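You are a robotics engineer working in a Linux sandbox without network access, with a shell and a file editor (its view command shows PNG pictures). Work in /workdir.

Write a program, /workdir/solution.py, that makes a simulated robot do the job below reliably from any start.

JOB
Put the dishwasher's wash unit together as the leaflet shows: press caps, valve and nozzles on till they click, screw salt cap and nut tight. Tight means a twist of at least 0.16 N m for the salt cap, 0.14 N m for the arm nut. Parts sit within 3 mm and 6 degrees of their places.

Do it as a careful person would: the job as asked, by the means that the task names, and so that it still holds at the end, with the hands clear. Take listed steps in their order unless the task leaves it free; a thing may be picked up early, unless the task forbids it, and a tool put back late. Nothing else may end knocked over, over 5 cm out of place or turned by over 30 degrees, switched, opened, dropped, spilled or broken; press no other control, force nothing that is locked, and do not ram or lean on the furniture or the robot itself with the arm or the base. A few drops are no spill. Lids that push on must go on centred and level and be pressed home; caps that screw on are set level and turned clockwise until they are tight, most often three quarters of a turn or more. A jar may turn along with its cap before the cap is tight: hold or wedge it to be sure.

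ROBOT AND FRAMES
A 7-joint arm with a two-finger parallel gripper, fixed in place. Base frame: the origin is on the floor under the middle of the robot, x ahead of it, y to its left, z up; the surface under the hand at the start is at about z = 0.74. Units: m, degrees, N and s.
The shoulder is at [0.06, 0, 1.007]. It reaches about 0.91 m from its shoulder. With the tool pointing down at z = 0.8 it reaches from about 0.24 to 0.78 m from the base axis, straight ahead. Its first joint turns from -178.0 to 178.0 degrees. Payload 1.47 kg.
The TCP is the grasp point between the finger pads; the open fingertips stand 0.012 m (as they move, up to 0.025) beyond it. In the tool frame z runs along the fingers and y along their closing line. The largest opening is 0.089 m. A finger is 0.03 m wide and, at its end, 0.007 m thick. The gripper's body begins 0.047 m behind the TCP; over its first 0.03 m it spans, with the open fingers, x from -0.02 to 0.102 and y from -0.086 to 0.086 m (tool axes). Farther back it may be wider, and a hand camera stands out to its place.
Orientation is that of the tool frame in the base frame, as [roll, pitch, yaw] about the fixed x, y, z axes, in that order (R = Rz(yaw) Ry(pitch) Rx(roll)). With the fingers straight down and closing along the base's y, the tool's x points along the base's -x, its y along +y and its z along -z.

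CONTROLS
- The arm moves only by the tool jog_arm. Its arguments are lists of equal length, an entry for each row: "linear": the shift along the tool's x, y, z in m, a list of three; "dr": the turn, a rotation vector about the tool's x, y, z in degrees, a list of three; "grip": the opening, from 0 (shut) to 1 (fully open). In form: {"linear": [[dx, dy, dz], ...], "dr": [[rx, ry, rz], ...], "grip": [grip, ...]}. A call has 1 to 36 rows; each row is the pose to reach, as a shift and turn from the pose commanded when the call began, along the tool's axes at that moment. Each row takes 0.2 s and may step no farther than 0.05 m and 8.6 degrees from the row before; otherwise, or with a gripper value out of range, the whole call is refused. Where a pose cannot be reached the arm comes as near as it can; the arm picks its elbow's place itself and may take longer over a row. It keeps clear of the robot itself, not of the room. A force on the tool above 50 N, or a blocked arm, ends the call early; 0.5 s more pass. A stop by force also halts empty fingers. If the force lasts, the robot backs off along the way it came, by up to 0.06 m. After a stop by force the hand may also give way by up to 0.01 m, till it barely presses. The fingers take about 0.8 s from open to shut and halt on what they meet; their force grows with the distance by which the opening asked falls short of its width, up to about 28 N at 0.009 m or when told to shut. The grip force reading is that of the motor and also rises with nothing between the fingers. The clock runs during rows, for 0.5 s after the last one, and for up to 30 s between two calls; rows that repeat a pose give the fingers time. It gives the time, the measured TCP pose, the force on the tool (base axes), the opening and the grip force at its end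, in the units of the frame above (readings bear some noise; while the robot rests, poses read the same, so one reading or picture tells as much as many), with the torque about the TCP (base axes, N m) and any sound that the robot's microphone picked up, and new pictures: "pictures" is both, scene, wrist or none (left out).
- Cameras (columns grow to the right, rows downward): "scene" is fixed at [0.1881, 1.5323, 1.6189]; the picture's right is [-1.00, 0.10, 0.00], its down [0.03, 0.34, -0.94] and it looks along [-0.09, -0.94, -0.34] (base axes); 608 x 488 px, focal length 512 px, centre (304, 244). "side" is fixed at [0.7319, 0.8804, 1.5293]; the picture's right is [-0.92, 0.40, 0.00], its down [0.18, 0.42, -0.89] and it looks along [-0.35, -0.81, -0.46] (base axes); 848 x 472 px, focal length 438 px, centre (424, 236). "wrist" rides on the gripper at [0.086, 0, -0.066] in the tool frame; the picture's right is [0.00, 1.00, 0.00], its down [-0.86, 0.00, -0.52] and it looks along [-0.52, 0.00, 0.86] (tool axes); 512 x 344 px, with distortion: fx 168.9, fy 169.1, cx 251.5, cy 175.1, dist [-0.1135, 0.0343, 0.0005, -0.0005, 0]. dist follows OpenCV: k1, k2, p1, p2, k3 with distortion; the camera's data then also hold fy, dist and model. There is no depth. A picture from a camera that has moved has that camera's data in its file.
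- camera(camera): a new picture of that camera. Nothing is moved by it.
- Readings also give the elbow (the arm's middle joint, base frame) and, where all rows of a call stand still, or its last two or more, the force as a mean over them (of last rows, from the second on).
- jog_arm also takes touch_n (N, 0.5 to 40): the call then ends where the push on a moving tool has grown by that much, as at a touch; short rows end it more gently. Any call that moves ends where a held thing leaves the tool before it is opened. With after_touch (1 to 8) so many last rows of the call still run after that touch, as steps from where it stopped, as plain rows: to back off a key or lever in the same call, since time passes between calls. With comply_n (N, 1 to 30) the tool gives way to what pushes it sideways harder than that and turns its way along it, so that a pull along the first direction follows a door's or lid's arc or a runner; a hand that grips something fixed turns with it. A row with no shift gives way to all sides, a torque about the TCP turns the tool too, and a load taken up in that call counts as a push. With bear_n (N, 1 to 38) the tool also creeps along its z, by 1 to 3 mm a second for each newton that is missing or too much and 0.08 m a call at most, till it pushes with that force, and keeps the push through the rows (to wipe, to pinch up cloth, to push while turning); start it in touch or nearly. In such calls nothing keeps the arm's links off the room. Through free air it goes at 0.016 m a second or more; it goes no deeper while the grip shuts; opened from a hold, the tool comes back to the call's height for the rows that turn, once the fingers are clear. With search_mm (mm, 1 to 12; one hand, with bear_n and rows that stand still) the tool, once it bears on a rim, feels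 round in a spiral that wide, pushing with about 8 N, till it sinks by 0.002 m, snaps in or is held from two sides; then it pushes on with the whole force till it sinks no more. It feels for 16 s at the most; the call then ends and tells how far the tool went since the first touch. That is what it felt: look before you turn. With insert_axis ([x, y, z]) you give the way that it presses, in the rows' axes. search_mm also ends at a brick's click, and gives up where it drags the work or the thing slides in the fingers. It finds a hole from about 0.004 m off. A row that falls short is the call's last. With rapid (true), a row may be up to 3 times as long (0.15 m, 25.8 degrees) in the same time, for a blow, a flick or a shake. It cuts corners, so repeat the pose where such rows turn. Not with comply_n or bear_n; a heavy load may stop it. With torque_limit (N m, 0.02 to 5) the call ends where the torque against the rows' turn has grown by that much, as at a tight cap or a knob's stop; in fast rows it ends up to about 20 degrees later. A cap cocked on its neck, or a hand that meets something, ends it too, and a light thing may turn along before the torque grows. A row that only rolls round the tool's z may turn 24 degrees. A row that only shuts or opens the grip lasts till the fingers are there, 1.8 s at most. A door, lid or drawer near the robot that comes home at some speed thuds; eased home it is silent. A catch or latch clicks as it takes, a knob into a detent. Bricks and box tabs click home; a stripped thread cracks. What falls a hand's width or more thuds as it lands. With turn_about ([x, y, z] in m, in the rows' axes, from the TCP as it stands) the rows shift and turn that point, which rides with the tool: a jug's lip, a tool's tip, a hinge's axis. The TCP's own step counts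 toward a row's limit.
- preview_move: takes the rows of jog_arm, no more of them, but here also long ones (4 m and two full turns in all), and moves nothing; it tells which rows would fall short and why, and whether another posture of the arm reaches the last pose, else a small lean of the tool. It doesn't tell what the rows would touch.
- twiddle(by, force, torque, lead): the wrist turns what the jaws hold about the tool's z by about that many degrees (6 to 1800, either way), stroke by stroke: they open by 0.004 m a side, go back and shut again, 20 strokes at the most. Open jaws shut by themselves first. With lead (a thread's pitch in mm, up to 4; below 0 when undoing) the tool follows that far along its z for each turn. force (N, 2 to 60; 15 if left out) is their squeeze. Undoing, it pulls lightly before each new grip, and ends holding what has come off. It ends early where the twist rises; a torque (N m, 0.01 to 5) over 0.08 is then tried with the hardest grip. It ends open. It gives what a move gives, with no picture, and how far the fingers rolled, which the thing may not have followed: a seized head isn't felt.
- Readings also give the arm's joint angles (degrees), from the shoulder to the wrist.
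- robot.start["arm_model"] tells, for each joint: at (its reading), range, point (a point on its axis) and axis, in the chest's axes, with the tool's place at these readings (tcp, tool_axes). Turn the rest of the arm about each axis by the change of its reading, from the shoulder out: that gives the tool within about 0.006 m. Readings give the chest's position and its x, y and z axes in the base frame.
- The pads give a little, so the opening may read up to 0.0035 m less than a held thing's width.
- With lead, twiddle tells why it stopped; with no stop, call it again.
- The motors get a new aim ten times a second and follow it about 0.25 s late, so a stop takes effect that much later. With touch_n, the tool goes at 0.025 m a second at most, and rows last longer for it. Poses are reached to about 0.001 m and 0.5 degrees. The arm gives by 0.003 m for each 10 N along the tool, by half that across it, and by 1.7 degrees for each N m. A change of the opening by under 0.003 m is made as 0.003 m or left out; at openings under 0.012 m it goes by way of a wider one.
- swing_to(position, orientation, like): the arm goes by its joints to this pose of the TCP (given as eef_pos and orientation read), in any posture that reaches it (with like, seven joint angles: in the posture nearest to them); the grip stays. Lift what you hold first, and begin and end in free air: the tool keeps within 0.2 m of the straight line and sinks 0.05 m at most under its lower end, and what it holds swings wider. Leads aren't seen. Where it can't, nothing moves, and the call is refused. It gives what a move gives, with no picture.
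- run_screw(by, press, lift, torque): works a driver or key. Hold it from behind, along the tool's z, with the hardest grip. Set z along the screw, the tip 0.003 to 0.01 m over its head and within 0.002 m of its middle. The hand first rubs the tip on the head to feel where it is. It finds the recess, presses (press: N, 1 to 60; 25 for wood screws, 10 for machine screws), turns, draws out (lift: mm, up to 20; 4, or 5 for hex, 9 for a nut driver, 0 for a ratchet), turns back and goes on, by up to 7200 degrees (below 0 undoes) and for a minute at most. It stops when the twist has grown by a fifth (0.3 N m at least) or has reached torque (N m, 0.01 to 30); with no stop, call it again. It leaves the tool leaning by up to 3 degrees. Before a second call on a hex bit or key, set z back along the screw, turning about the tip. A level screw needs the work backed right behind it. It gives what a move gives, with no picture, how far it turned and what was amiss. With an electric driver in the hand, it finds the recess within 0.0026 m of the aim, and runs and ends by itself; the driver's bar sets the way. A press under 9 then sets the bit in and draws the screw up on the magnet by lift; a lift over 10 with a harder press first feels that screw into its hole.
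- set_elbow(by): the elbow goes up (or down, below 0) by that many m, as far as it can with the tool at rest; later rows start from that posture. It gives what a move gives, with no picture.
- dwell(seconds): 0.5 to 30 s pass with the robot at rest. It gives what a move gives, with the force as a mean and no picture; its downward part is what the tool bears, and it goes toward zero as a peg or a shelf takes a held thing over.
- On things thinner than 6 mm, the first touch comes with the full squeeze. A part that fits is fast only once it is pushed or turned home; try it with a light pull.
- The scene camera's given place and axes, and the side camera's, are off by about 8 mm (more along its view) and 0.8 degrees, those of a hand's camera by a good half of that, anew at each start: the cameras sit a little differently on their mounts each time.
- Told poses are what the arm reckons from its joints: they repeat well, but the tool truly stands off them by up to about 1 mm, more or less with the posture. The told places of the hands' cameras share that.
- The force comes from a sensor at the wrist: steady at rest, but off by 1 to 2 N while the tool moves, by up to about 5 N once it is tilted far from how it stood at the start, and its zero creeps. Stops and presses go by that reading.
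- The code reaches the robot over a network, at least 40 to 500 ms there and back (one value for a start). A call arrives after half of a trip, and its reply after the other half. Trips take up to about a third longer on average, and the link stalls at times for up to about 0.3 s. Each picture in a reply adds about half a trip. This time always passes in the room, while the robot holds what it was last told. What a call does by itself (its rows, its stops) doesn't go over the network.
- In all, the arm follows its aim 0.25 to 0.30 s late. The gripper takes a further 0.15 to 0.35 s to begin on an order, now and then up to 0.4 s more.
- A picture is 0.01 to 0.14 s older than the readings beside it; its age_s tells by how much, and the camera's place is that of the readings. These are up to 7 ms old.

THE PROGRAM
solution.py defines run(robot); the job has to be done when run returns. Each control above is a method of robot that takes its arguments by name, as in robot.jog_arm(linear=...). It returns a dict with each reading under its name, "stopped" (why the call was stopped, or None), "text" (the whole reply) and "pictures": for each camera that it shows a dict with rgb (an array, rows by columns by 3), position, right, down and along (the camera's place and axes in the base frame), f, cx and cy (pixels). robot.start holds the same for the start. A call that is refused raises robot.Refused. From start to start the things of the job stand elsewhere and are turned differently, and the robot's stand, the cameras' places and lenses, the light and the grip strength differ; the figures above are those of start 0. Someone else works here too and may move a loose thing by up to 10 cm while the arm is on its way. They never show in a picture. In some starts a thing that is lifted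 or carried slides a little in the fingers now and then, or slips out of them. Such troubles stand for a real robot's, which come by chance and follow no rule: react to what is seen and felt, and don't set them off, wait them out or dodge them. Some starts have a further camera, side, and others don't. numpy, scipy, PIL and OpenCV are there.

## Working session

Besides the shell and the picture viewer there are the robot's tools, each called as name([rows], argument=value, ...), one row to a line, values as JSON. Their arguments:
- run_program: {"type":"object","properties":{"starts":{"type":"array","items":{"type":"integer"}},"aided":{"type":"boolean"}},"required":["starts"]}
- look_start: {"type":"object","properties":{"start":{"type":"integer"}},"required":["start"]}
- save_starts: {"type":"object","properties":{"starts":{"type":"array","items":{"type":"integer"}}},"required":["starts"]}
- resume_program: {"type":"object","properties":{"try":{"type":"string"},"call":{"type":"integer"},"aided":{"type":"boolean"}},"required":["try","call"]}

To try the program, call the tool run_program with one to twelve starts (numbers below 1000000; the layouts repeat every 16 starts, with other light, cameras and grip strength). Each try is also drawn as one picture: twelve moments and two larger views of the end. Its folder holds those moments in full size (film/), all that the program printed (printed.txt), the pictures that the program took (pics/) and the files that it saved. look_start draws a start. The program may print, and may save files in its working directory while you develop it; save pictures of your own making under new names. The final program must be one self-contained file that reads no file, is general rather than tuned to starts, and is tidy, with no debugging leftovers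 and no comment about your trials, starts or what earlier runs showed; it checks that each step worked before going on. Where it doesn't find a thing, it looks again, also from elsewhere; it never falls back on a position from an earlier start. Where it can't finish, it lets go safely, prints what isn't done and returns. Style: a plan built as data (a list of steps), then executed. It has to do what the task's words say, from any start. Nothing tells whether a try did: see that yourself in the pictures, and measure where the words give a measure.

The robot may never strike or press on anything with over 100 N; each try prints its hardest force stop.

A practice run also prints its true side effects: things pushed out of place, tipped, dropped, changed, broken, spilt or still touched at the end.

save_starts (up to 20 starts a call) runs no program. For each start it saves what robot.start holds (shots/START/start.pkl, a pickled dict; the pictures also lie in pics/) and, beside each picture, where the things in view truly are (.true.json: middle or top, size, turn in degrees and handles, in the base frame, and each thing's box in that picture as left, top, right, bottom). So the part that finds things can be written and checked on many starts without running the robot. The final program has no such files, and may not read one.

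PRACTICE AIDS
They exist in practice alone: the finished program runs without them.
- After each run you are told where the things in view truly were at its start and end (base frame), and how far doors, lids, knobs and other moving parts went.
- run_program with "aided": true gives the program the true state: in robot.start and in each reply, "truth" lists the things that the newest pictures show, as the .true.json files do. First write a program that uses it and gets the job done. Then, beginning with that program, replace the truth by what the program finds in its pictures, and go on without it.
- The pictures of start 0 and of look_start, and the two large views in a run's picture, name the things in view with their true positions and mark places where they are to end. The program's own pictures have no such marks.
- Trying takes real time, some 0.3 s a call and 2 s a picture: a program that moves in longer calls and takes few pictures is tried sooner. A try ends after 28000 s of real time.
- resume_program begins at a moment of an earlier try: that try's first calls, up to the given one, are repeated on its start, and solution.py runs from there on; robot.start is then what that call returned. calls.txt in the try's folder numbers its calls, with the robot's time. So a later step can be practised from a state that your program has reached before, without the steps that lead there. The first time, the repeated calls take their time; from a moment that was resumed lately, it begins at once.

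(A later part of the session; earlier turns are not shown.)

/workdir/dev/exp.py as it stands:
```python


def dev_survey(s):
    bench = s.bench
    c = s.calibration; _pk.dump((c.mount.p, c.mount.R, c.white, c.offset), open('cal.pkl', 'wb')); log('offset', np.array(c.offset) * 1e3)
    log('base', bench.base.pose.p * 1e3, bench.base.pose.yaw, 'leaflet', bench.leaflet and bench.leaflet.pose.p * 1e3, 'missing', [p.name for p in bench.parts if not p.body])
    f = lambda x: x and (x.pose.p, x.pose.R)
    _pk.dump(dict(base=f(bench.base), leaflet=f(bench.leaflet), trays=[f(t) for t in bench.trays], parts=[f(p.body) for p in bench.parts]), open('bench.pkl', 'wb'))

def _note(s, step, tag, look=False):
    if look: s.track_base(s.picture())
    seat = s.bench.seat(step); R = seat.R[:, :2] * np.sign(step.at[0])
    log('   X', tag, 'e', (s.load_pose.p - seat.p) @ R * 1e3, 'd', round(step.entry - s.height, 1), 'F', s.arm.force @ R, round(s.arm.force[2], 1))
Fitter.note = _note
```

```bash
cd /workdir && wc -l src/* && cat build.sh && cat src/00_head* src/10_shapes*
```

```text
   113 src/00_head.py
   267 src/10_shapes.py
   417 src/20_vision.py
   205 src/30_arm.py
   185 src/40_bench.py
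   260 src/50_looking.py
   278 src/60_handling.py
   400 src/70_fitting.py
  2125 total
#!/bin/bash
# build.sh dev  -> solution.py with recorder;  build.sh -> final (lines marked #dev stripped)
cd /workdir
(cat src/*.py; echo; echo "def log(*a): pass"; echo "def dev_survey(s): pass") > dev/sol.py
if [ "$1" = dev ]; then cat src/*.py dev/rec.py dev/exp.py $2 > solution.py; else cat src/*.py | grep -v '#dev$' > solution.py; fi
"""Puts the dishwasher's wash unit together as its leaflet shows.

All things are found in the hand camera's pictures by fitting their known outlines. The camera's mount is
calibrated on the unit's base first. Then PLAN is worked through: each part is looked at, taken, checked in the
fingers, set on its seat by feel, pressed or screwed home, and checked in its place.

Lengths are metres and angles degrees, except in the tables of shapes and seats, which are in millimetres.
"""
import copy
import re
from dataclasses import dataclass, field, replace
from functools import cached_property

import cv2
import numpy as np
from scipy import ndimage
from scipy.optimize import linear_sum_assignment
from scipy.spatial.transform import Rotation

MM = 0.001
UP = np.array([0.0, 0.0, 1.0])
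TABLE_Z = 0.74
SHOULDER = np.array([0.06, 0.0, 1.007])
CAMERA = np.array([0.086, 0.0, -0.066])
FULL_OPENING = 0.0888


# ---------------------------------------------------------------------------------------------------- geometry

def unit(v):
    return v / (np.linalg.norm(v, axis=-1, keepdims=True) + 1e-12)


def turn(axis, degrees):
    return Rotation.from_rotvec(np.asarray(axis, float) * degrees, degrees=True).as_matrix()


def wrap(degrees, period=360.0):
    return (degrees + period / 2) % period - period / 2


def heading(v):
    return np.degrees(np.arctan2(v[1], v[0]))


def level(degrees):
    """The level unit vector with this heading."""
    return turn(UP, degrees)[:, 0]


def azimuth(point):
    return heading(point - SHOULDER)


def at_height(point, z):
    return np.array([point[0], point[1], z])


def apart(a, b):
    """The level distance of two points."""
    return float(np.hypot(a[0] - b[0], a[1] - b[1]))


@dataclass(frozen=True, eq=False)
class Pose:
    p: np.ndarray
    R: np.ndarray = field(default_factory=lambda: np.eye(3))

    def __call__(self, points):
        return np.asarray(points) @ self.R.T + self.p

    def __matmul__(self, other):
        return Pose(self(other.p), self.R @ other.R)

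    def local(self, points):
        return (np.asarray(points) - self.p) @ self.R

    def inverse(self):
        return Pose(-self.p @ self.R, self.R.T)

    def moved(self, shift):
        return Pose(self.p + shift, self.R)

    def nudged(self, twist):
        """Shifted by twist[:3] and turned about its own origin by twist[3:] (radians), in the outer frame."""
        return Pose(self.p + twist[:3], Rotation.from_rotvec(twist[3:]).as_matrix() @ self.R)

    def turned(self, axis, degrees, about):
        R = turn(axis, degrees)
        return Pose(about + R @ (self.p - about), R @ self.R)

    @property
    def yaw(self):
        return heading(self.R[:, 0])

    @property
    def lean(self):
        """The angle between its z axis and the vertical."""
        return float(np.degrees(np.arccos(np.clip(self.R[2, 2], -1, 1))))


def standing(point, yaw=0.0):
    return Pose(np.asarray(point, float), turn(UP, yaw))


def on_its_side(pose):
    return 45 < pose.lean < 135


def fingertip(opening):
    """How far the fingertips stand beyond the TCP; the fingers swing on links."""
    return np.sqrt(0.0547 ** 2 - (0.035 - (FULL_OPENING - opening) / 2) ** 2) - 0.030


# ------------------------------------------------------------------------------------------------------ shapes

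def circle(r, z, x=0, y=0, outside=0):
    """An edge on an upward face; outside is +1 where it is brighter outside, -1 where darker, 0 where unknown."""
    a = np.linspace(0, 2 * np.pi, int(np.clip(2.5 * r, 16, 48)), endpoint=False)
    points = np.c_[x + r * np.cos(a), y + r * np.sin(a), z + 0 * a]
    return points * MM, np.c_[np.sin(a), -np.cos(a), 0 * a], np.full(len(a), outside)


def polygon(corners, z, outside=0, spacing=5, trim=2):
    """Straight edges on an upward face, the corners given clockwise."""
    points, tangents = [], []
    for a, b in zip(corners, corners[1:] + corners[:1]):
        a, b = np.array([*a, z], float), np.array([*b, z], float)
        length = np.linalg.norm(b - a)
        along = np.linspace(trim, length - trim, max(2, int(length / spacing)))
        points.append(a + along[:, None] * unit(b - a))
        tangents.append(np.tile(unit(b - a), (len(along), 1)))
    points = np.vstack(points)
    return points * MM, np.vstack(tangents), np.full(len(points), outside)


def rectangle(length, width, z, x=0, y=0, **style):
    a, b = length / 2, width / 2
    return polygon([(x - a, y + b), (x + a, y + b), (x + a, y - b), (x - a, y - b)], z, **style)


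def drum(r, z0, z1, x=0, y=0):
    return np.array([r, z0, z1, x, y]) * MM


def block(length, width, z0, z1, x=0, y=0):
    """A box as its middle and its half sizes."""
    return np.array([[x, y, (z0 + z1) / 2], [length / 2, width / 2, (z1 - z0) / 2]]) * MM


@dataclass(frozen=True, eq=False)
class Shape:
    """A thing in its own frame, z up from its foot.

    Drums and blocks are its solids. The edges on its upward faces, the rims and sides of the outlined drums and
    the sides of the rods show in pictures, from close by the details too, and from below the underside's edges; so
    does its colour, at the points of face but not at those of ground."""
    drums: tuple = ()
    blocks: tuple = ()
    edges: tuple = ()
    details: tuple = ()
    underside: tuple = ()
    outlined: tuple = ()
    rods: tuple = ()
    colour: str = "grey"
    face: np.ndarray = None
    ground: np.ndarray = None
    period: float = 0

    def outline(self, eye):
        """The points, tangents and brightness signs of the edges that show from the eye."""
        edges = self.edges + (self.details if np.linalg.norm(eye) < 0.18 else ())
        found = [[column[eye[2] > edge[0][:, 2]] for column in edge] for edge in edges]
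        found += [(points, -tangents, signs) for points, tangents, signs in self.underside if eye[2] < 0]
        for r, z0, z1, x, y in self.outlined:
            for z, outward in ((z1, 1), (z0, -1)):
                points, tangents, signs = circle(r / MM, z / MM, x / MM, y / MM)
                in_front = ((eye - points) * (points - [x, y, z])).sum(1) > 0
                shown = in_front | (outward * (eye[2] - z) > 0)
                found.append((points[shown], tangents[shown], signs[shown]))
        for r, z0, z1, x, y in self.outlined + self.rods:
            distance = apart(eye, (x, y))
            if distance > 1.5 * r:
                heights = np.linspace(z0, z1, int((z1 - z0) / 0.003) + 2)[1:-1, None]
                for side in (1, -1):
                    rim = r * level(heading(eye - [x, y, 0]) + side * np.degrees(np.arccos(r / distance)))
                    found.append((rim + [x, y, 0] + heights * UP, np.tile(UP, (len(heights), 1)),
                                  np.zeros(len(heights))))
        return [np.concatenate(column) for column in zip(*found)]

    def hides(self, eye, points, margin):
        """Which points lie behind its solids, these grown by the margin, as seen from the eye."""
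        rays = points - eye + 1e-9
        spans = []
        for r, z0, z1, x, y in self.drums:
            a, b = (rays[:, :2] ** 2).sum(1), rays[:, :2] @ (eye[:2] - [x, y])
            square = b * b - a * (apart(eye, (x, y)) ** 2 - (r + margin) ** 2)
            root = np.sqrt(np.maximum(square, 0))
            ends = (np.array([[z0 - margin], [z1 + margin]]) - eye[2]) / rays[:, 2]
            spans.append((np.maximum((-b - root) / a, ends.min(0)), np.minimum((-b + root) / a, ends.max(0))))
        for middle, half in self.blocks:
            ends = (np.array([middle - half - margin, middle + half + margin])[:, None] - eye) / rays
            spans.append((ends.min(0).max(1), ends.max(0).min(1)))
        hidden = np.zeros(len(points), bool)
        for enter, leave in spans:
            hidden |= (enter < leave) & (enter < 1) & (leave > 0)
        return hidden

    def distance(self, points):
        """How far the points are from its solids; below 0 inside."""
        nearest = np.full(points.shape[:-1], np.inf)
        outside = [np.stack([np.hypot(points[..., 0] - x, points[..., 1] - y) - r,
                             abs(points[..., 2] - (z0 + z1) / 2) - (z1 - z0) / 2], -1)
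                   for r, z0, z1, x, y in self.drums]
        outside += [abs(points - middle) - half for middle, half in self.blocks]
        for d in outside:
            nearest = np.minimum(nearest, np.linalg.norm(np.maximum(d, 0), axis=-1) + np.minimum(d.max(-1), 0))
        return nearest

    @cached_property
    def skin(self):
        """Points spread over the tops and sides of its solids."""
        points = []
        for r, z0, z1, x, y in self.drums:
            points += [circle(k * r / MM, z / MM, x / MM, y / MM)[0][::int(1 / k)]
                       for z in np.linspace(z0, z1, int((z1 - z0) / 0.01) + 2) for k in (1, 0.4)]
        for middle, half in self.blocks:
            spacing = 0.006 if np.median(half) < 0.1 else 0.012
            axes = [np.linspace(-h, h, int(2 * h / spacing) + 2) for h in half]
            grid = np.stack(np.meshgrid(*axes), -1).reshape(-1, 3)
            points.append(middle + grid[(abs(grid[:, :2]) == half[:2]).any(1) | (grid[:, 2] == half[2])])
        return np.vstack(points)


def round_shape(colour, r, height, hole=0, bore=0, chamfer=0, under=(), rings=()):
    """A drum with a hole or spot in its top and a bore in its foot, perhaps chamfered, perhaps on a wider one."""
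    walls = (drum(r, under[0][2] / MM if under else 0, height - chamfer), *under)
    crown = (drum(r - chamfer, height - chamfer, height),) if chamfer else ()
    mouth = (circle(hole, height, outside=1),) if hole else ()
    edges = rings + (mouth if hole > 2 else ())
    details = (mouth if hole <= 2 else ()) + ((circle(r - chamfer, height),) if chamfer else ())
    face = np.vstack([circle(hole + k * (r - hole), height)[0] for k in (0.3, 0.5, 0.7)])
    return Shape(drums=crown + walls, outlined=walls, edges=edges, details=details,
                 underside=(circle(bore, 0, outside=1),) if bore else (), colour=colour, face=face,
                 ground=circle(walls[-1][0] / MM + 5, 0)[0])


def patch(xs, ys, z):
    return np.array([(x, y, z) for x in xs for y in ys]) * MM


DECK, BASE_SIZE = 40, (280, 190)
DRAIN, SOCKET, FLOAT_POST, SALT_NECK = (-94, 52), (-32, 60), (30, 60), (96, 52)
FILTER_WELL, RECESS, SPINDLE = (-88, -50), (72, -52), (0, 0)
WELLS = ((DRAIN, 20.5, 23.5, 10.2), (SOCKET, 8.3, 11.5, 8.1), (SALT_NECK, 16.9, 20.5, 13.2),
         (FILTER_WELL, 27.3, 30.5, 12.2))
SPIGOTS = (-109, -77, -45, 45, 77, 109)

BASE = Shape(
    blocks=(block(*BASE_SIZE, 0, DECK), block(16, 20, 12, 28, -94, 105), block(16, 20, 12, 28, 94, 105)),
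    drums=(drum(5, DECK, DECK + 80), drum(4, DECK, DECK + 34, *FLOAT_POST), drum(3, DECK, DECK + 19, *DRAIN),
           *(drum(outer, DECK, DECK + rim, *at) for at, _, outer, rim in WELLS)),
    edges=(*(circle(inner, DECK + rim, *at, outside=1) for at, inner, _, rim in WELLS),
           rectangle(88, 36, DECK + 0.2, *RECESS, outside=1),
           rectangle(266.5, 176.5, DECK + 0.4, outside=-1, trim=10)),
    rods=(drum(5, DECK + 10, DECK + 58),),
    face=patch(range(-120, 130, 10), (-12, 12, 22), DECK), period=360)
LEAFLET = Shape(blocks=(block(420, 297, -3, 0, 0, 148.5),), edges=(rectangle(420, 297, 0, 0, 148.5, spacing=10),),
                colour="paper", face=patch(range(-200, 210, 10), (4, 8), 0), period=360)
TRAY_FLOOR, TRAY_SIZE = 4, (308, 248)
TRAY = Shape(blocks=(*(block(308, 5, 0, 12, 0, y) for y in (-121.5, 121.5)),
                     *(block(5, 248, 0, 12, x, 0) for x in (-151.5, 151.5))),
             edges=(rectangle(308, 248, 12, spacing=8, trim=12),),
             colour="teal", face=patch(range(-140, 141, 20), (-110, -100, 100, 110), 12), period=180)
SIEVE = Shape(blocks=(block(100, 48, 0, 3), block(30, 11, 3, 22)), edges=(rectangle(100, 48, 3, spacing=3),),
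              colour="mesh", face=patch((-42, -36, -30, -24, 24, 30, 36, 42), range(-16, 17, 4), 3),
              ground=rectangle(112, 60, 0)[0], period=180)
SPRAY_ARM = Shape(
    blocks=(block(240, 22, 0, 14), block(140, 28, 0, 14)),
    drums=(drum(18, 0, 14), *(drum(4, 14, 22, x) for x in SPIGOTS)),
    edges=(circle(5.4, 14, outside=1), *(circle(3.8, 22, x, outside=-1) for x in SPIGOTS),
           polygon([(-120, 10.5), (0, 15.5), (120, 10.5), (120, -10.5), (0, -15.5), (-120, -10.5)], 14, trim=6)),
    rods=tuple(drum(4, 14, 22, x) for x in SPIGOTS),
    face=patch((-95, -90, -63, -58, -30, -20, 20, 30, 58, 63, 90, 95), (-6, 0, 6), 14),
    ground=rectangle(252, 48, 0, spacing=10)[0], period=180)


@dataclass(frozen=True, eq=False)
class Kind:
    """A kind of part: its shape, its top, how far below the top the fingers reach, and its width across y and x."""
    shape: Shape
    top: float
    hold: float
    widths: tuple

    @property
    def radius(self):
        return max(wall[0] for wall in self.shape.outlined)

    @cached_property
    def rests(self):
        """How it may rest on a floor, as (shape, pose): upright, and if it is round on its side and on its head."""
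        upright = (self.shape, Pose(np.zeros(3)))
        if self.shape.period:
            return [upright]
        r, height = self.radius, self.top * MM
        wall = self.shape.outlined[-1]
        core = np.vstack([circle(0.45 * r / MM, k * wall[2] / MM)[0][::2] for k in (0.25, 0.5, 0.75)])
        around = rectangle(self.top + 16, 2 * r / MM + 12, 0)[0]
        side = Pose(np.array([-height / 2, 0, r]), turn([0, 1, 0], 90))
        head = Pose(height * UP, turn([0, 1, 0], 180))
        return [upright, (replace(self.shape, face=core, ground=side.local(around)), side),
                (replace(self.shape, face=self.shape.face * (1, 1, 0), ground=self.shape.ground + height * UP), head)]


KINDS = {
    "salt strainer": Kind(round_shape("green", 16, 26, rings=(circle(13.3, 26, outside=1),)), 26, 10, (32,)),
    "float": Kind(round_shape("white", 13, 20, hole=4.1), 20, 15, (26,)),
    "drain rotor": Kind(round_shape("yellow", 7, 25, hole=2.9, under=(drum(18, 0, 2),)), 25, 11, (14,)),
    "salt cap": Kind(round_shape("black", 26, 31, bore=21, chamfer=1.9), 31, 13, (51,)),
    "float cap": Kind(round_shape("green", 8, 15, bore=4.2, chamfer=1.9), 15, 11, (16,)),
    "drain cover": Kind(round_shape("white", 28, 30.5, bore=24), 31, 20, (56,)),
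    "fine filter": Kind(round_shape("grey", 26.6, 32, hole=23.2), 32, 16, (53,)),
    "check valve": Kind(round_shape("red", 8, 26, hole=3.3, chamfer=1.9), 26, 14, (16,)),
    "sump sieve": Kind(SIEVE, 22, 15, (11, 30)),
    "coarse filter": Kind(round_shape("blue", 7, 46, under=(drum(22.3, 0, 30),), rings=(circle(19.6, 30, outside=1),)),
                          46, 12, (14,)),
    "feed tower": Kind(round_shape("black", 15, 42, hole=5.9), 42, 16, (30,)),
    "bearing ring": Kind(round_shape("red", 13, 10, hole=5.9), 10, 8, (26,)),
    "spray arm": Kind(SPRAY_ARM, 14, 11, (36,)),
    "arm nut": Kind(round_shape("grey", 14, 18, bore=5.2, chamfer=1.9), 18, 13, (28,)),
    "blue nozzle": Kind(round_shape("blue", 8, 18, hole=1.4, bore=4.2, chamfer=1.9), 18, 13, (16,)),
    "orange nozzle": Kind(round_shape("orange", 8, 18, hole=1.4, bore=4.2, chamfer=1.9), 18, 13, (16,)),
}


# -------------------------------------------------------------------------------------------------------- the plan

@dataclass(frozen=True, eq=False)
class Step:
    """What is done, with which part, and the part's place on the base or on the part named by on.

    The heights are those of its foot over the deck: it passes over what it is to cover, meets its guide at entry,
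    comes to rest there under a light push, and ends at home. A screw has a pitch and is tight at the torque."""
    action: str
    part: str = ""
    at: tuple = None
    on: str = ""
    over: float = 0
    entry: float = 0
    rest: float = 0
    home: float = 0
    pitch: float = 0
    torque: float = 0

    def __str__(self):
        return f"{self.action} the {self.part or 'wash unit'}"


PLAN = [
    Step("survey"),
    Step("lay", "salt strainer", SALT_NECK, entry=13.2),
    Step("lay", "float", FLOAT_POST, entry=33.7),
    Step("lay", "drain rotor", DRAIN, entry=19),
    Step("screw", "salt cap", SALT_NECK, over=26, entry=14, rest=6.9, home=1, pitch=4, torque=0.16),
    Step("press", "float cap", FLOAT_POST, entry=33.7, rest=27.2, home=25.9),
    Step("press", "drain cover", DRAIN, over=25, entry=11, rest=1.3),
    Step("lay", "fine filter", FILTER_WELL, entry=12.2),
    Step("press", "check valve", SOCKET, entry=8.4, rest=8.4),
    Step("lay", "sump sieve", RECESS, entry=5.2),
    Step("lay", "coarse filter", FILTER_WELL, entry=32, rest=2.6, home=2.6),
    Step("lay", "feed tower", SPINDLE, entry=80),
    Step("lay", "bearing ring", SPINDLE, entry=80, rest=42, home=42),
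    Step("lay", "spray arm", SPINDLE, entry=80, rest=52, home=52),
    Step("screw", "arm nut", SPINDLE, entry=80, rest=76.5, home=69.1, pitch=1.25, torque=0.14),
    *(Step("press", f"{colour} nozzle", (side * x, 0), on="spray arm", entry=74.2, rest=74.2, home=66)
      for colour, x in (("blue", 45), ("blue", 77), ("orange", 109)) for side in (-1, 1)),
    Step("align", "spray arm"),
    Step("inspect"),
]
```

```bash
cd /workdir && cat src/30_arm* && cat src/40_bench*
```

```text
# ------------------------------------------------------------------------------------------------------- the arm

class Trouble(Exception):
    """A step did not go as it should; it may be tried again."""


def tool_axes(facing, tilt=0.0):
    """The fingers point down and lean by the tilt toward the camera's side, which has the heading facing."""
    return turn(UP, facing) @ np.diag([1.0, -1.0, -1.0]) @ turn([0, 1, 0], tilt)


def facing_of(pose):
    return heading(pose.R[:, 1]) + 90


def wrist_turn(pose):
    return wrap(facing_of(pose) - azimuth(pose.p))


def overreach(pose):
    """How much too far the wrist joint would be from the shoulder."""
    axis = pose.R[:, 2]
    wrist = pose.p - 0.247 * axis - SHOULDER
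    along = wrist @ axis
    return np.hypot(along, np.linalg.norm(wrist - along * axis) - 0.076) - 0.640


def within_reach(pose):
    return overreach(pose) <= 0 and apart(pose.p, SHOULDER) > 0.22 and abs(wrist_turn(pose)) <= 152


def drawn_in(pose):
    """The pose, moved toward the robot as far as the arm's reach demands."""
    for _ in range(8):
        pose = pose.moved(-max(overreach(pose), 0) * level(azimuth(pose.p)))
    return pose


def give(point):
    """How far the aim has to lead the tool for each newton of downward push; the arm yields upward and outward."""
    return -(0.00028 + 0.0014 * apart(point, SHOULDER) ** 2) * UP - 0.00024 * level(azimuth(point))


def arc(start, goal):
    """Poses on a way round the robot that never takes the wrist through its end stop."""
    def numbers(pose):
        lean = Rotation.from_matrix(tool_axes(facing_of(pose)).T @ pose.R).as_rotvec()
        return np.array([wrap(azimuth(pose.p) - azimuth(start.p)), apart(pose.p, SHOULDER), pose.p[2],
                         wrist_turn(pose), *lean])

    first, last = numbers(start), numbers(goal)
    swing, _, _, roll, *lean = last - first
    spin = np.hypot(swing + roll, np.degrees(np.linalg.norm(lean)))
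    count = int(max(np.linalg.norm(goal.p - start.p) / 0.038, spin / 8.2, abs(roll) / 10)) + 1
    poses = []
    for swing, radius, z, roll, *lean in np.linspace(first, last, count + 1)[1:]:
        bearing = azimuth(start.p) + swing
        poses.append(Pose(at_height(SHOULDER + radius * level(bearing), z),
                          tool_axes(bearing + roll) @ Rotation.from_rotvec(lean).as_matrix()))
    return poses


def twist_between(a, b):
    """The shift (m) and the turn (degrees) from pose a to pose b, in a's axes."""
    return a.local(b.p), Rotation.from_matrix(a.R.T @ b.R).as_rotvec(degrees=True)


def steps_between(a, b, stride, spin_stride):
    shift, spin = twist_between(a, b)
    return int(np.ceil(max(np.linalg.norm(shift) / stride, np.linalg.norm(spin) / spin_stride, 1e-6)))


def line(start, goal, stride=0.02, spin_stride=8.0):
    """Poses on the straight way from start to goal."""
    shift, spin = twist_between(start, goal)
    count = steps_between(start, goal, stride, spin_stride)
    return [start @ Pose(k * shift, turn(spin, k)) for k in np.arange(1, count + 1) / count]


def upward(pose, height, stride=0.015):
    """Poses on the way straight up, as far as the arm's reach allows."""
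    return [drawn_in(pose) for pose in line(pose, pose.moved(height * UP), stride)]


def hand_shape(*openings):
    """The fingers at these openings, their links, the gripper's body with its camera, and the wrist; tool frame."""
    fingers = []
    for opening in set(openings):
        tip, inner = fingertip(opening) / MM, opening / 2 / MM
        fingers += [block(width, thickness, z0, z1, 0, side * (inner + thickness / 2)) for side in (1, -1)
                    for width, thickness, z0, z1 in ((30, 8, tip - 16, tip), (30, 14, tip - 36, tip - 16),
                                                     (42, 34, -47, tip - 36))]
    return Shape(blocks=(*fingers, block(126, 176, -77, -45, 41), block(180, 180, -130, -77, 28),
                         block(140, 140, -330, -130)))


class Arm:
    """The robot's controls in terms of poses in the base frame."""

    def __init__(self, robot):
        self.robot = robot
        self.reply = robot.start
        self.grip = 1.0
        self.clicks = 0
        self.aim = self.pose
        self.settle()

    @property
    def pose(self):
        return tool_pose(self.reply)

    @property
    def opening(self):
        return self.reply["grip_width"]

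    @property
    def force(self):
        return np.array(self.reply.get("mean force", self.reply["wrist_force"])) - self.unloaded[0]

    @property
    def twist(self):
        """The torque that resists a clockwise turn."""
        return self.reply["wrist_torque"][2] - self.unloaded[1]

    @property
    def contorted(self):
        """Whether the elbow has wandered far to one side."""
        return abs(self.reply["joint angles"][2]) > 70

    def settle(self):
        """At rest in free air: brings the aim to the measured pose, but for the joints' play, and zeroes the loads."""
        shift, spin = twist_between(self.pose, self.aim)
        self.aim = self.pose @ Pose(np.clip(0.4 * shift, -0.0003, 0.0003), turn(np.clip(0.4 * spin, -0.1, 0.1), 1))
        self.unloaded = (np.array(self.reply.get("mean force", self.reply["wrist_force"]), float),
                         self.reply["wrist_torque"][2])

    def order(self, control, **arguments):
        try:
            self.reply = control(**arguments)
        except self.robot.Refused as refusal:
            raise Trouble(f"the robot refused a move ({refusal})")
        self.clicks += bool(re.search(r"heard:.*(snap|click)", self.reply["text"]))

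    def follow(self, poses, opening=None, **options):
        """Goes through the poses, a row each; returns why it was stopped, or None."""
        if opening is not None:
            self.grip = float(np.clip(opening / FULL_OPENING, 0, 1))
        poses = [pose for a, b in zip([self.aim, *poses], poses) for pose in line(a, b, 0.048, 8.5)]
        for first in range(0, len(poses), 36):
            rows = poses[first:first + 36]
            shifts, spins = zip(*(twist_between(self.aim, pose) for pose in rows))
            self.order(self.robot.jog_arm, linear=np.array(shifts).tolist(), dr=np.array(spins).tolist(),
                       grip=[self.grip] * len(rows), **options)
            stop = self.reply["stopped"]
            self.aim = self.aim_after(stop, [self.aim, *rows]) if stop else rows[-1]
            if stop and "left the tool" in stop:
                raise Trouble("the part slipped out of the fingers")
            if stop:
                return stop

    def aim_after(self, stop, rows):
        """A touch leaves the commanded pose on the line of its row; other stops leave it at the measured pose."""
        row = re.search(r"row (\d+).*on the row's line", stop)
        if not row:
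            return self.pose
        a, b = rows[int(row[1]) - 1], rows[int(row[1])]
        way = unit(b.p - a.p)
        return Pose(a.p + way * ((self.pose.p - a.p) @ way), self.pose.R)

    def move(self, poses, opening=None, exact=True):
        """Goes through the poses in free air and comes to rest."""
        stop = self.follow(poses + poses[-1:], opening)
        shift, spin = twist_between(self.aim, self.pose)
        self.settle()
        if stop or exact and (np.linalg.norm(shift) > 0.007 or np.linalg.norm(spin) > 2.5):
            raise Trouble(f"the arm did not get there ({stop or 'it fell short'})")

    def touch(self, goal, stride, force=3):
        """Goes straight toward the goal; tells whether something was met on the way."""
        return bool(self.follow(line(self.aim, goal, stride), touch_n=force))

    def bear(self, push):
        """Bears down with about this force, and eases what pushes sideways."""
        goal = self.aim.moved((push - self.force[2]) * give(self.aim.p) + 0.00015 * self.force * (1, 1, 0))
        return self.follow(line(self.aim, goal, 0.002) + [goal] * 2)

    def set_opening(self, opening):
        self.follow([self.aim], opening)

    def retreat(self):
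        """Rises high over the table and swings to the plain posture: elbow up, wrist in the middle of its range."""
        self.follow(upward(self.aim, 1.12 - self.aim.p[2], 0.035))
        bearing = float(np.clip(azimuth(self.pose.p), -150, 150))
        position = at_height(SHOULDER + 0.4 * level(bearing), 1.12)
        orientation = Rotation.from_matrix(tool_axes(bearing)).as_euler("xyz", degrees=True)
        self.order(self.robot.swing_to, position=position.tolist(), orientation=orientation.tolist(),
                   like=[bearing, 0, 0, 100, 0, 80, 0])
        self.aim = self.pose
        self.settle()

    def shoot(self):
        """The latest readings with a new picture of the hand camera."""
        return {**self.reply, "pictures": self.robot.camera(camera="wrist")["pictures"]}


# ------------------------------------------------------------------------------------------- what is on the table

@dataclass(eq=False)
class Part:
    """A part: its body, or where it was last while it is missing; the step that fitted it; how far it is screwed on;
    and whether it has been lost since it was last known which of its ends is which."""
    name: str
    body: Body = None
    last_seen: np.ndarray = None
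    step: Step = None
    turned: float = 0
    doubtful: bool = False

    @property
    def kind(self):
        return KINDS[self.name]

    @property
    def middle(self):
        return self.body.pose(self.kind.top / 2 * MM * UP)

    @property
    def top(self):
        return self.middle + (self.kind.radius if on_its_side(self.body.pose) else self.kind.top / 2 * MM) * UP

    @property
    def toppled(self):
        return self.body.pose.lean > 45

    def body_at(self, pose):
        return Body(self.kind.rests[min(round(pose.lean / 90), len(self.kind.rests) - 1)][0], pose)

    def put(self, pose):
        self.body, self.last_seen = self.body_at(pose), pose.p

    def strike(self):
        self.body, self.step, self.doubtful = None, None, True


@dataclass(frozen=True, eq=False)
class Grasp:
    """The tool's pose in the part's frame, the part's width between the fingers, and what the grasp is for."""
    tool: Pose
    width: float
    purpose: str = "carry"


def grasp_of(kind, side, tilt, shift, hold):
    """A grasp with the camera to this side of the part; the fingers' middle misses the part's axis by the shift."""
    width = kind.widths[side % 180 // 90] * MM
    axes = tool_axes(side, tilt)
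    tips = level(side) * shift + UP * (kind.top - hold + 15 * np.sin(np.radians(tilt))) * MM
    return Grasp(Pose(tips - fingertip(width) * axes[:, 2], axes), width)


def over_deck(point, height):
    """The point at this height (mm) over the deck."""
    return at_height(point, TABLE_Z + (DECK + height) * MM)


class Bench:
    """The things on the table as far as they are known, and the room that they leave for the hand."""

    def __init__(self):
        self.base = self.leaflet = None
        self.trays = []
        self.parts = [Part(step.part) for step in PLAN if step.at]

    def part(self, name):
        return next(part for part in self.parts if part.name == name)

    def fitted(self):
        return [part for part in self.parts if part.step]

    def loose(self):
        return [part for part in self.parts if not part.step]

    def fixtures(self):
        return [body for body in (self.base, self.leaflet, *self.trays) if body] + [part.body for part in self.fitted()]

    def bodies(self, without=None):
        bodies = self.fixtures() + [part.body for part in self.loose() if part.body]
        return [body for body in bodies if not without or body is not without.body]

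    def on_base(self, point):
        return (abs(self.base.pose.local(point)[:2]) < np.array(BASE_SIZE) * MM / 2).all()

    def floor_at(self, point):
        on_tray = any((abs(tray.pose.local(point)[:2]) / MM < np.array(TRAY_SIZE) / 2 + 4).all() for tray in self.trays)
        return TABLE_Z + (DECK if self.on_base(point) else on_tray * TRAY_FLOOR) * MM

    def move_base(self, pose):
        """Records the base's new pose; the parts on it go along."""
        pose = standing(at_height(pose.p, TABLE_Z), pose.yaw)
        for part in self.parts:
            if part.body and self.on_base(part.body.pose.p):
                part.put(pose @ self.base.pose.inverse() @ part.body.pose)
        self.base.pose = pose

    def seat(self, step):
        """The pose in which the step's part is to end."""
        frame = self.part(step.on).body.pose if step.on else self.base.pose
        return standing(over_deck(frame(np.array([*step.at, 0]) * MM), step.home), frame.yaw)

    def rim_under(self, part):
        """If the part stands astride a tray's rim: the tray, and the direction across that rim toward its middle."""
        if part.kind.shape.period or part.toppled:
            return None
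        for tray in self.trays:
            place = tray.pose.local(part.middle)[:2]
            beyond = abs(place) - np.array(TRAY_SIZE) * MM / 2
            if abs(beyond.max() + 0.0015) < part.kind.radius - 0.002:
                return tray, -np.sign(place[beyond.argmax()]) * tray.pose.R[:, beyond.argmax()]

    def tray_spots(self):
        """Points on the trays' floors that are well within reach."""
        spots = [at_height(tray.pose(np.array([x, y, 0]) * MM), TABLE_Z + TRAY_FLOOR * MM)
                 for tray in self.trays for x in range(-120, 121, 20) for y in range(-80, 81, 20)]
        return [spot for spot in spots if 0.36 < apart(spot, SHOULDER) < 0.68]

    def free_spot(self, part):
        """A pose on a tray, near the part, where there is room all round it."""
        others = self.room(part).points
        options = [(10 * apart(spot, part.middle), standing(spot, part.body.pose.yaw)) for spot in self.tray_spots()]
        spot = best_of(options, lambda spot: Body(part.kind.shape, spot).gap_to(others), enough=0.025, least=0.008)
        if spot is None:
            raise Trouble("there is no free spot on the trays")
        return spot

    def room(self, without=None):
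        return Room(self.bodies(without))


class Room:
    """Tells how far the hand stays from some bodies."""

    def __init__(self, bodies):
        self.points = np.vstack([np.zeros((0, 3))] + [body.skin for body in bodies])

    def clearance(self, tool, hand, load=None):
        """The gap that the hand leaves at this pose; the load is a body in the tool's frame."""
        offsets = self.points - tool.p
        aside = np.linalg.norm(offsets[:, :2] + 0.15 * tool.R[:2, 2], axis=1)
        near = (offsets[:, 2] > -0.09) & (aside < 0.2 + np.maximum(offsets[:, 2], 0))
        local = offsets[near] @ tool.R
        gap = hand.distance(local).min(initial=0.05)
        return min(gap, load.gap_to(local)) if load else gap

    def shaft(self, tool, hand, rise):
        """The gap that the hand leaves on its way straight down to this pose."""
        return min(self.clearance(tool.moved(k * rise * UP), hand) for k in (0, 0.3, 0.6, 1))

    def route(self, start, goal, hand, load=None):
        """Rows from start to goal: up, round the robot as low as is safe, and down."""
        wanted = min(0.015, self.clearance(start, hand, load), self.clearance(goal, hand, load)) - 0.001
        lowest = max(start.p[2], goal.p[2], 0.86 if apart(start.p, goal.p) > 0.12 else 0)
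        best = (-np.inf, None)
        for inward in (0, 0.06, 0.12):
            for height in lowest + np.array([0, 0.02, 0.04, 0.07, 0.11]):
                corners = [drawn_in(Pose(at_height(pose.p, height), pose.R)).moved(-inward * level(azimuth(pose.p)))
                           for pose in (start, goal)]
                rows = [pose for a, b in zip([start, *corners], [*corners, goal])
                        for pose in arc(a, b)]
                rows = [drawn_in(pose) for pose in rows[:-1]] + [goal]
                gap = min(self.clearance(pose, hand, load) for pose in rows)
                if gap >= wanted:
                    return rows
                best = max(best, (gap, rows), key=lambda entry: entry[0])
        if best[0] < min(wanted, 0.002):
            raise Trouble("there is no free way for the hand")
        return best[1]


def best_of(options, gap_of, enough=0.005, least=0.0008):
    """Of (cost, option) pairs, the option that best weighs its cost (mm) against its gap; None if none has room."""
    best, best_worth = None, -np.inf
    for cost, option in sorted(options, key=lambda entry: entry[0]):
        if enough / MM - cost <= best_worth:
            break
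        gap = gap_of(option)
        if gap >= least and min(gap, enough) / MM - cost > best_worth:
            best, best_worth = option, min(gap, enough) / MM - cost
    return best
```

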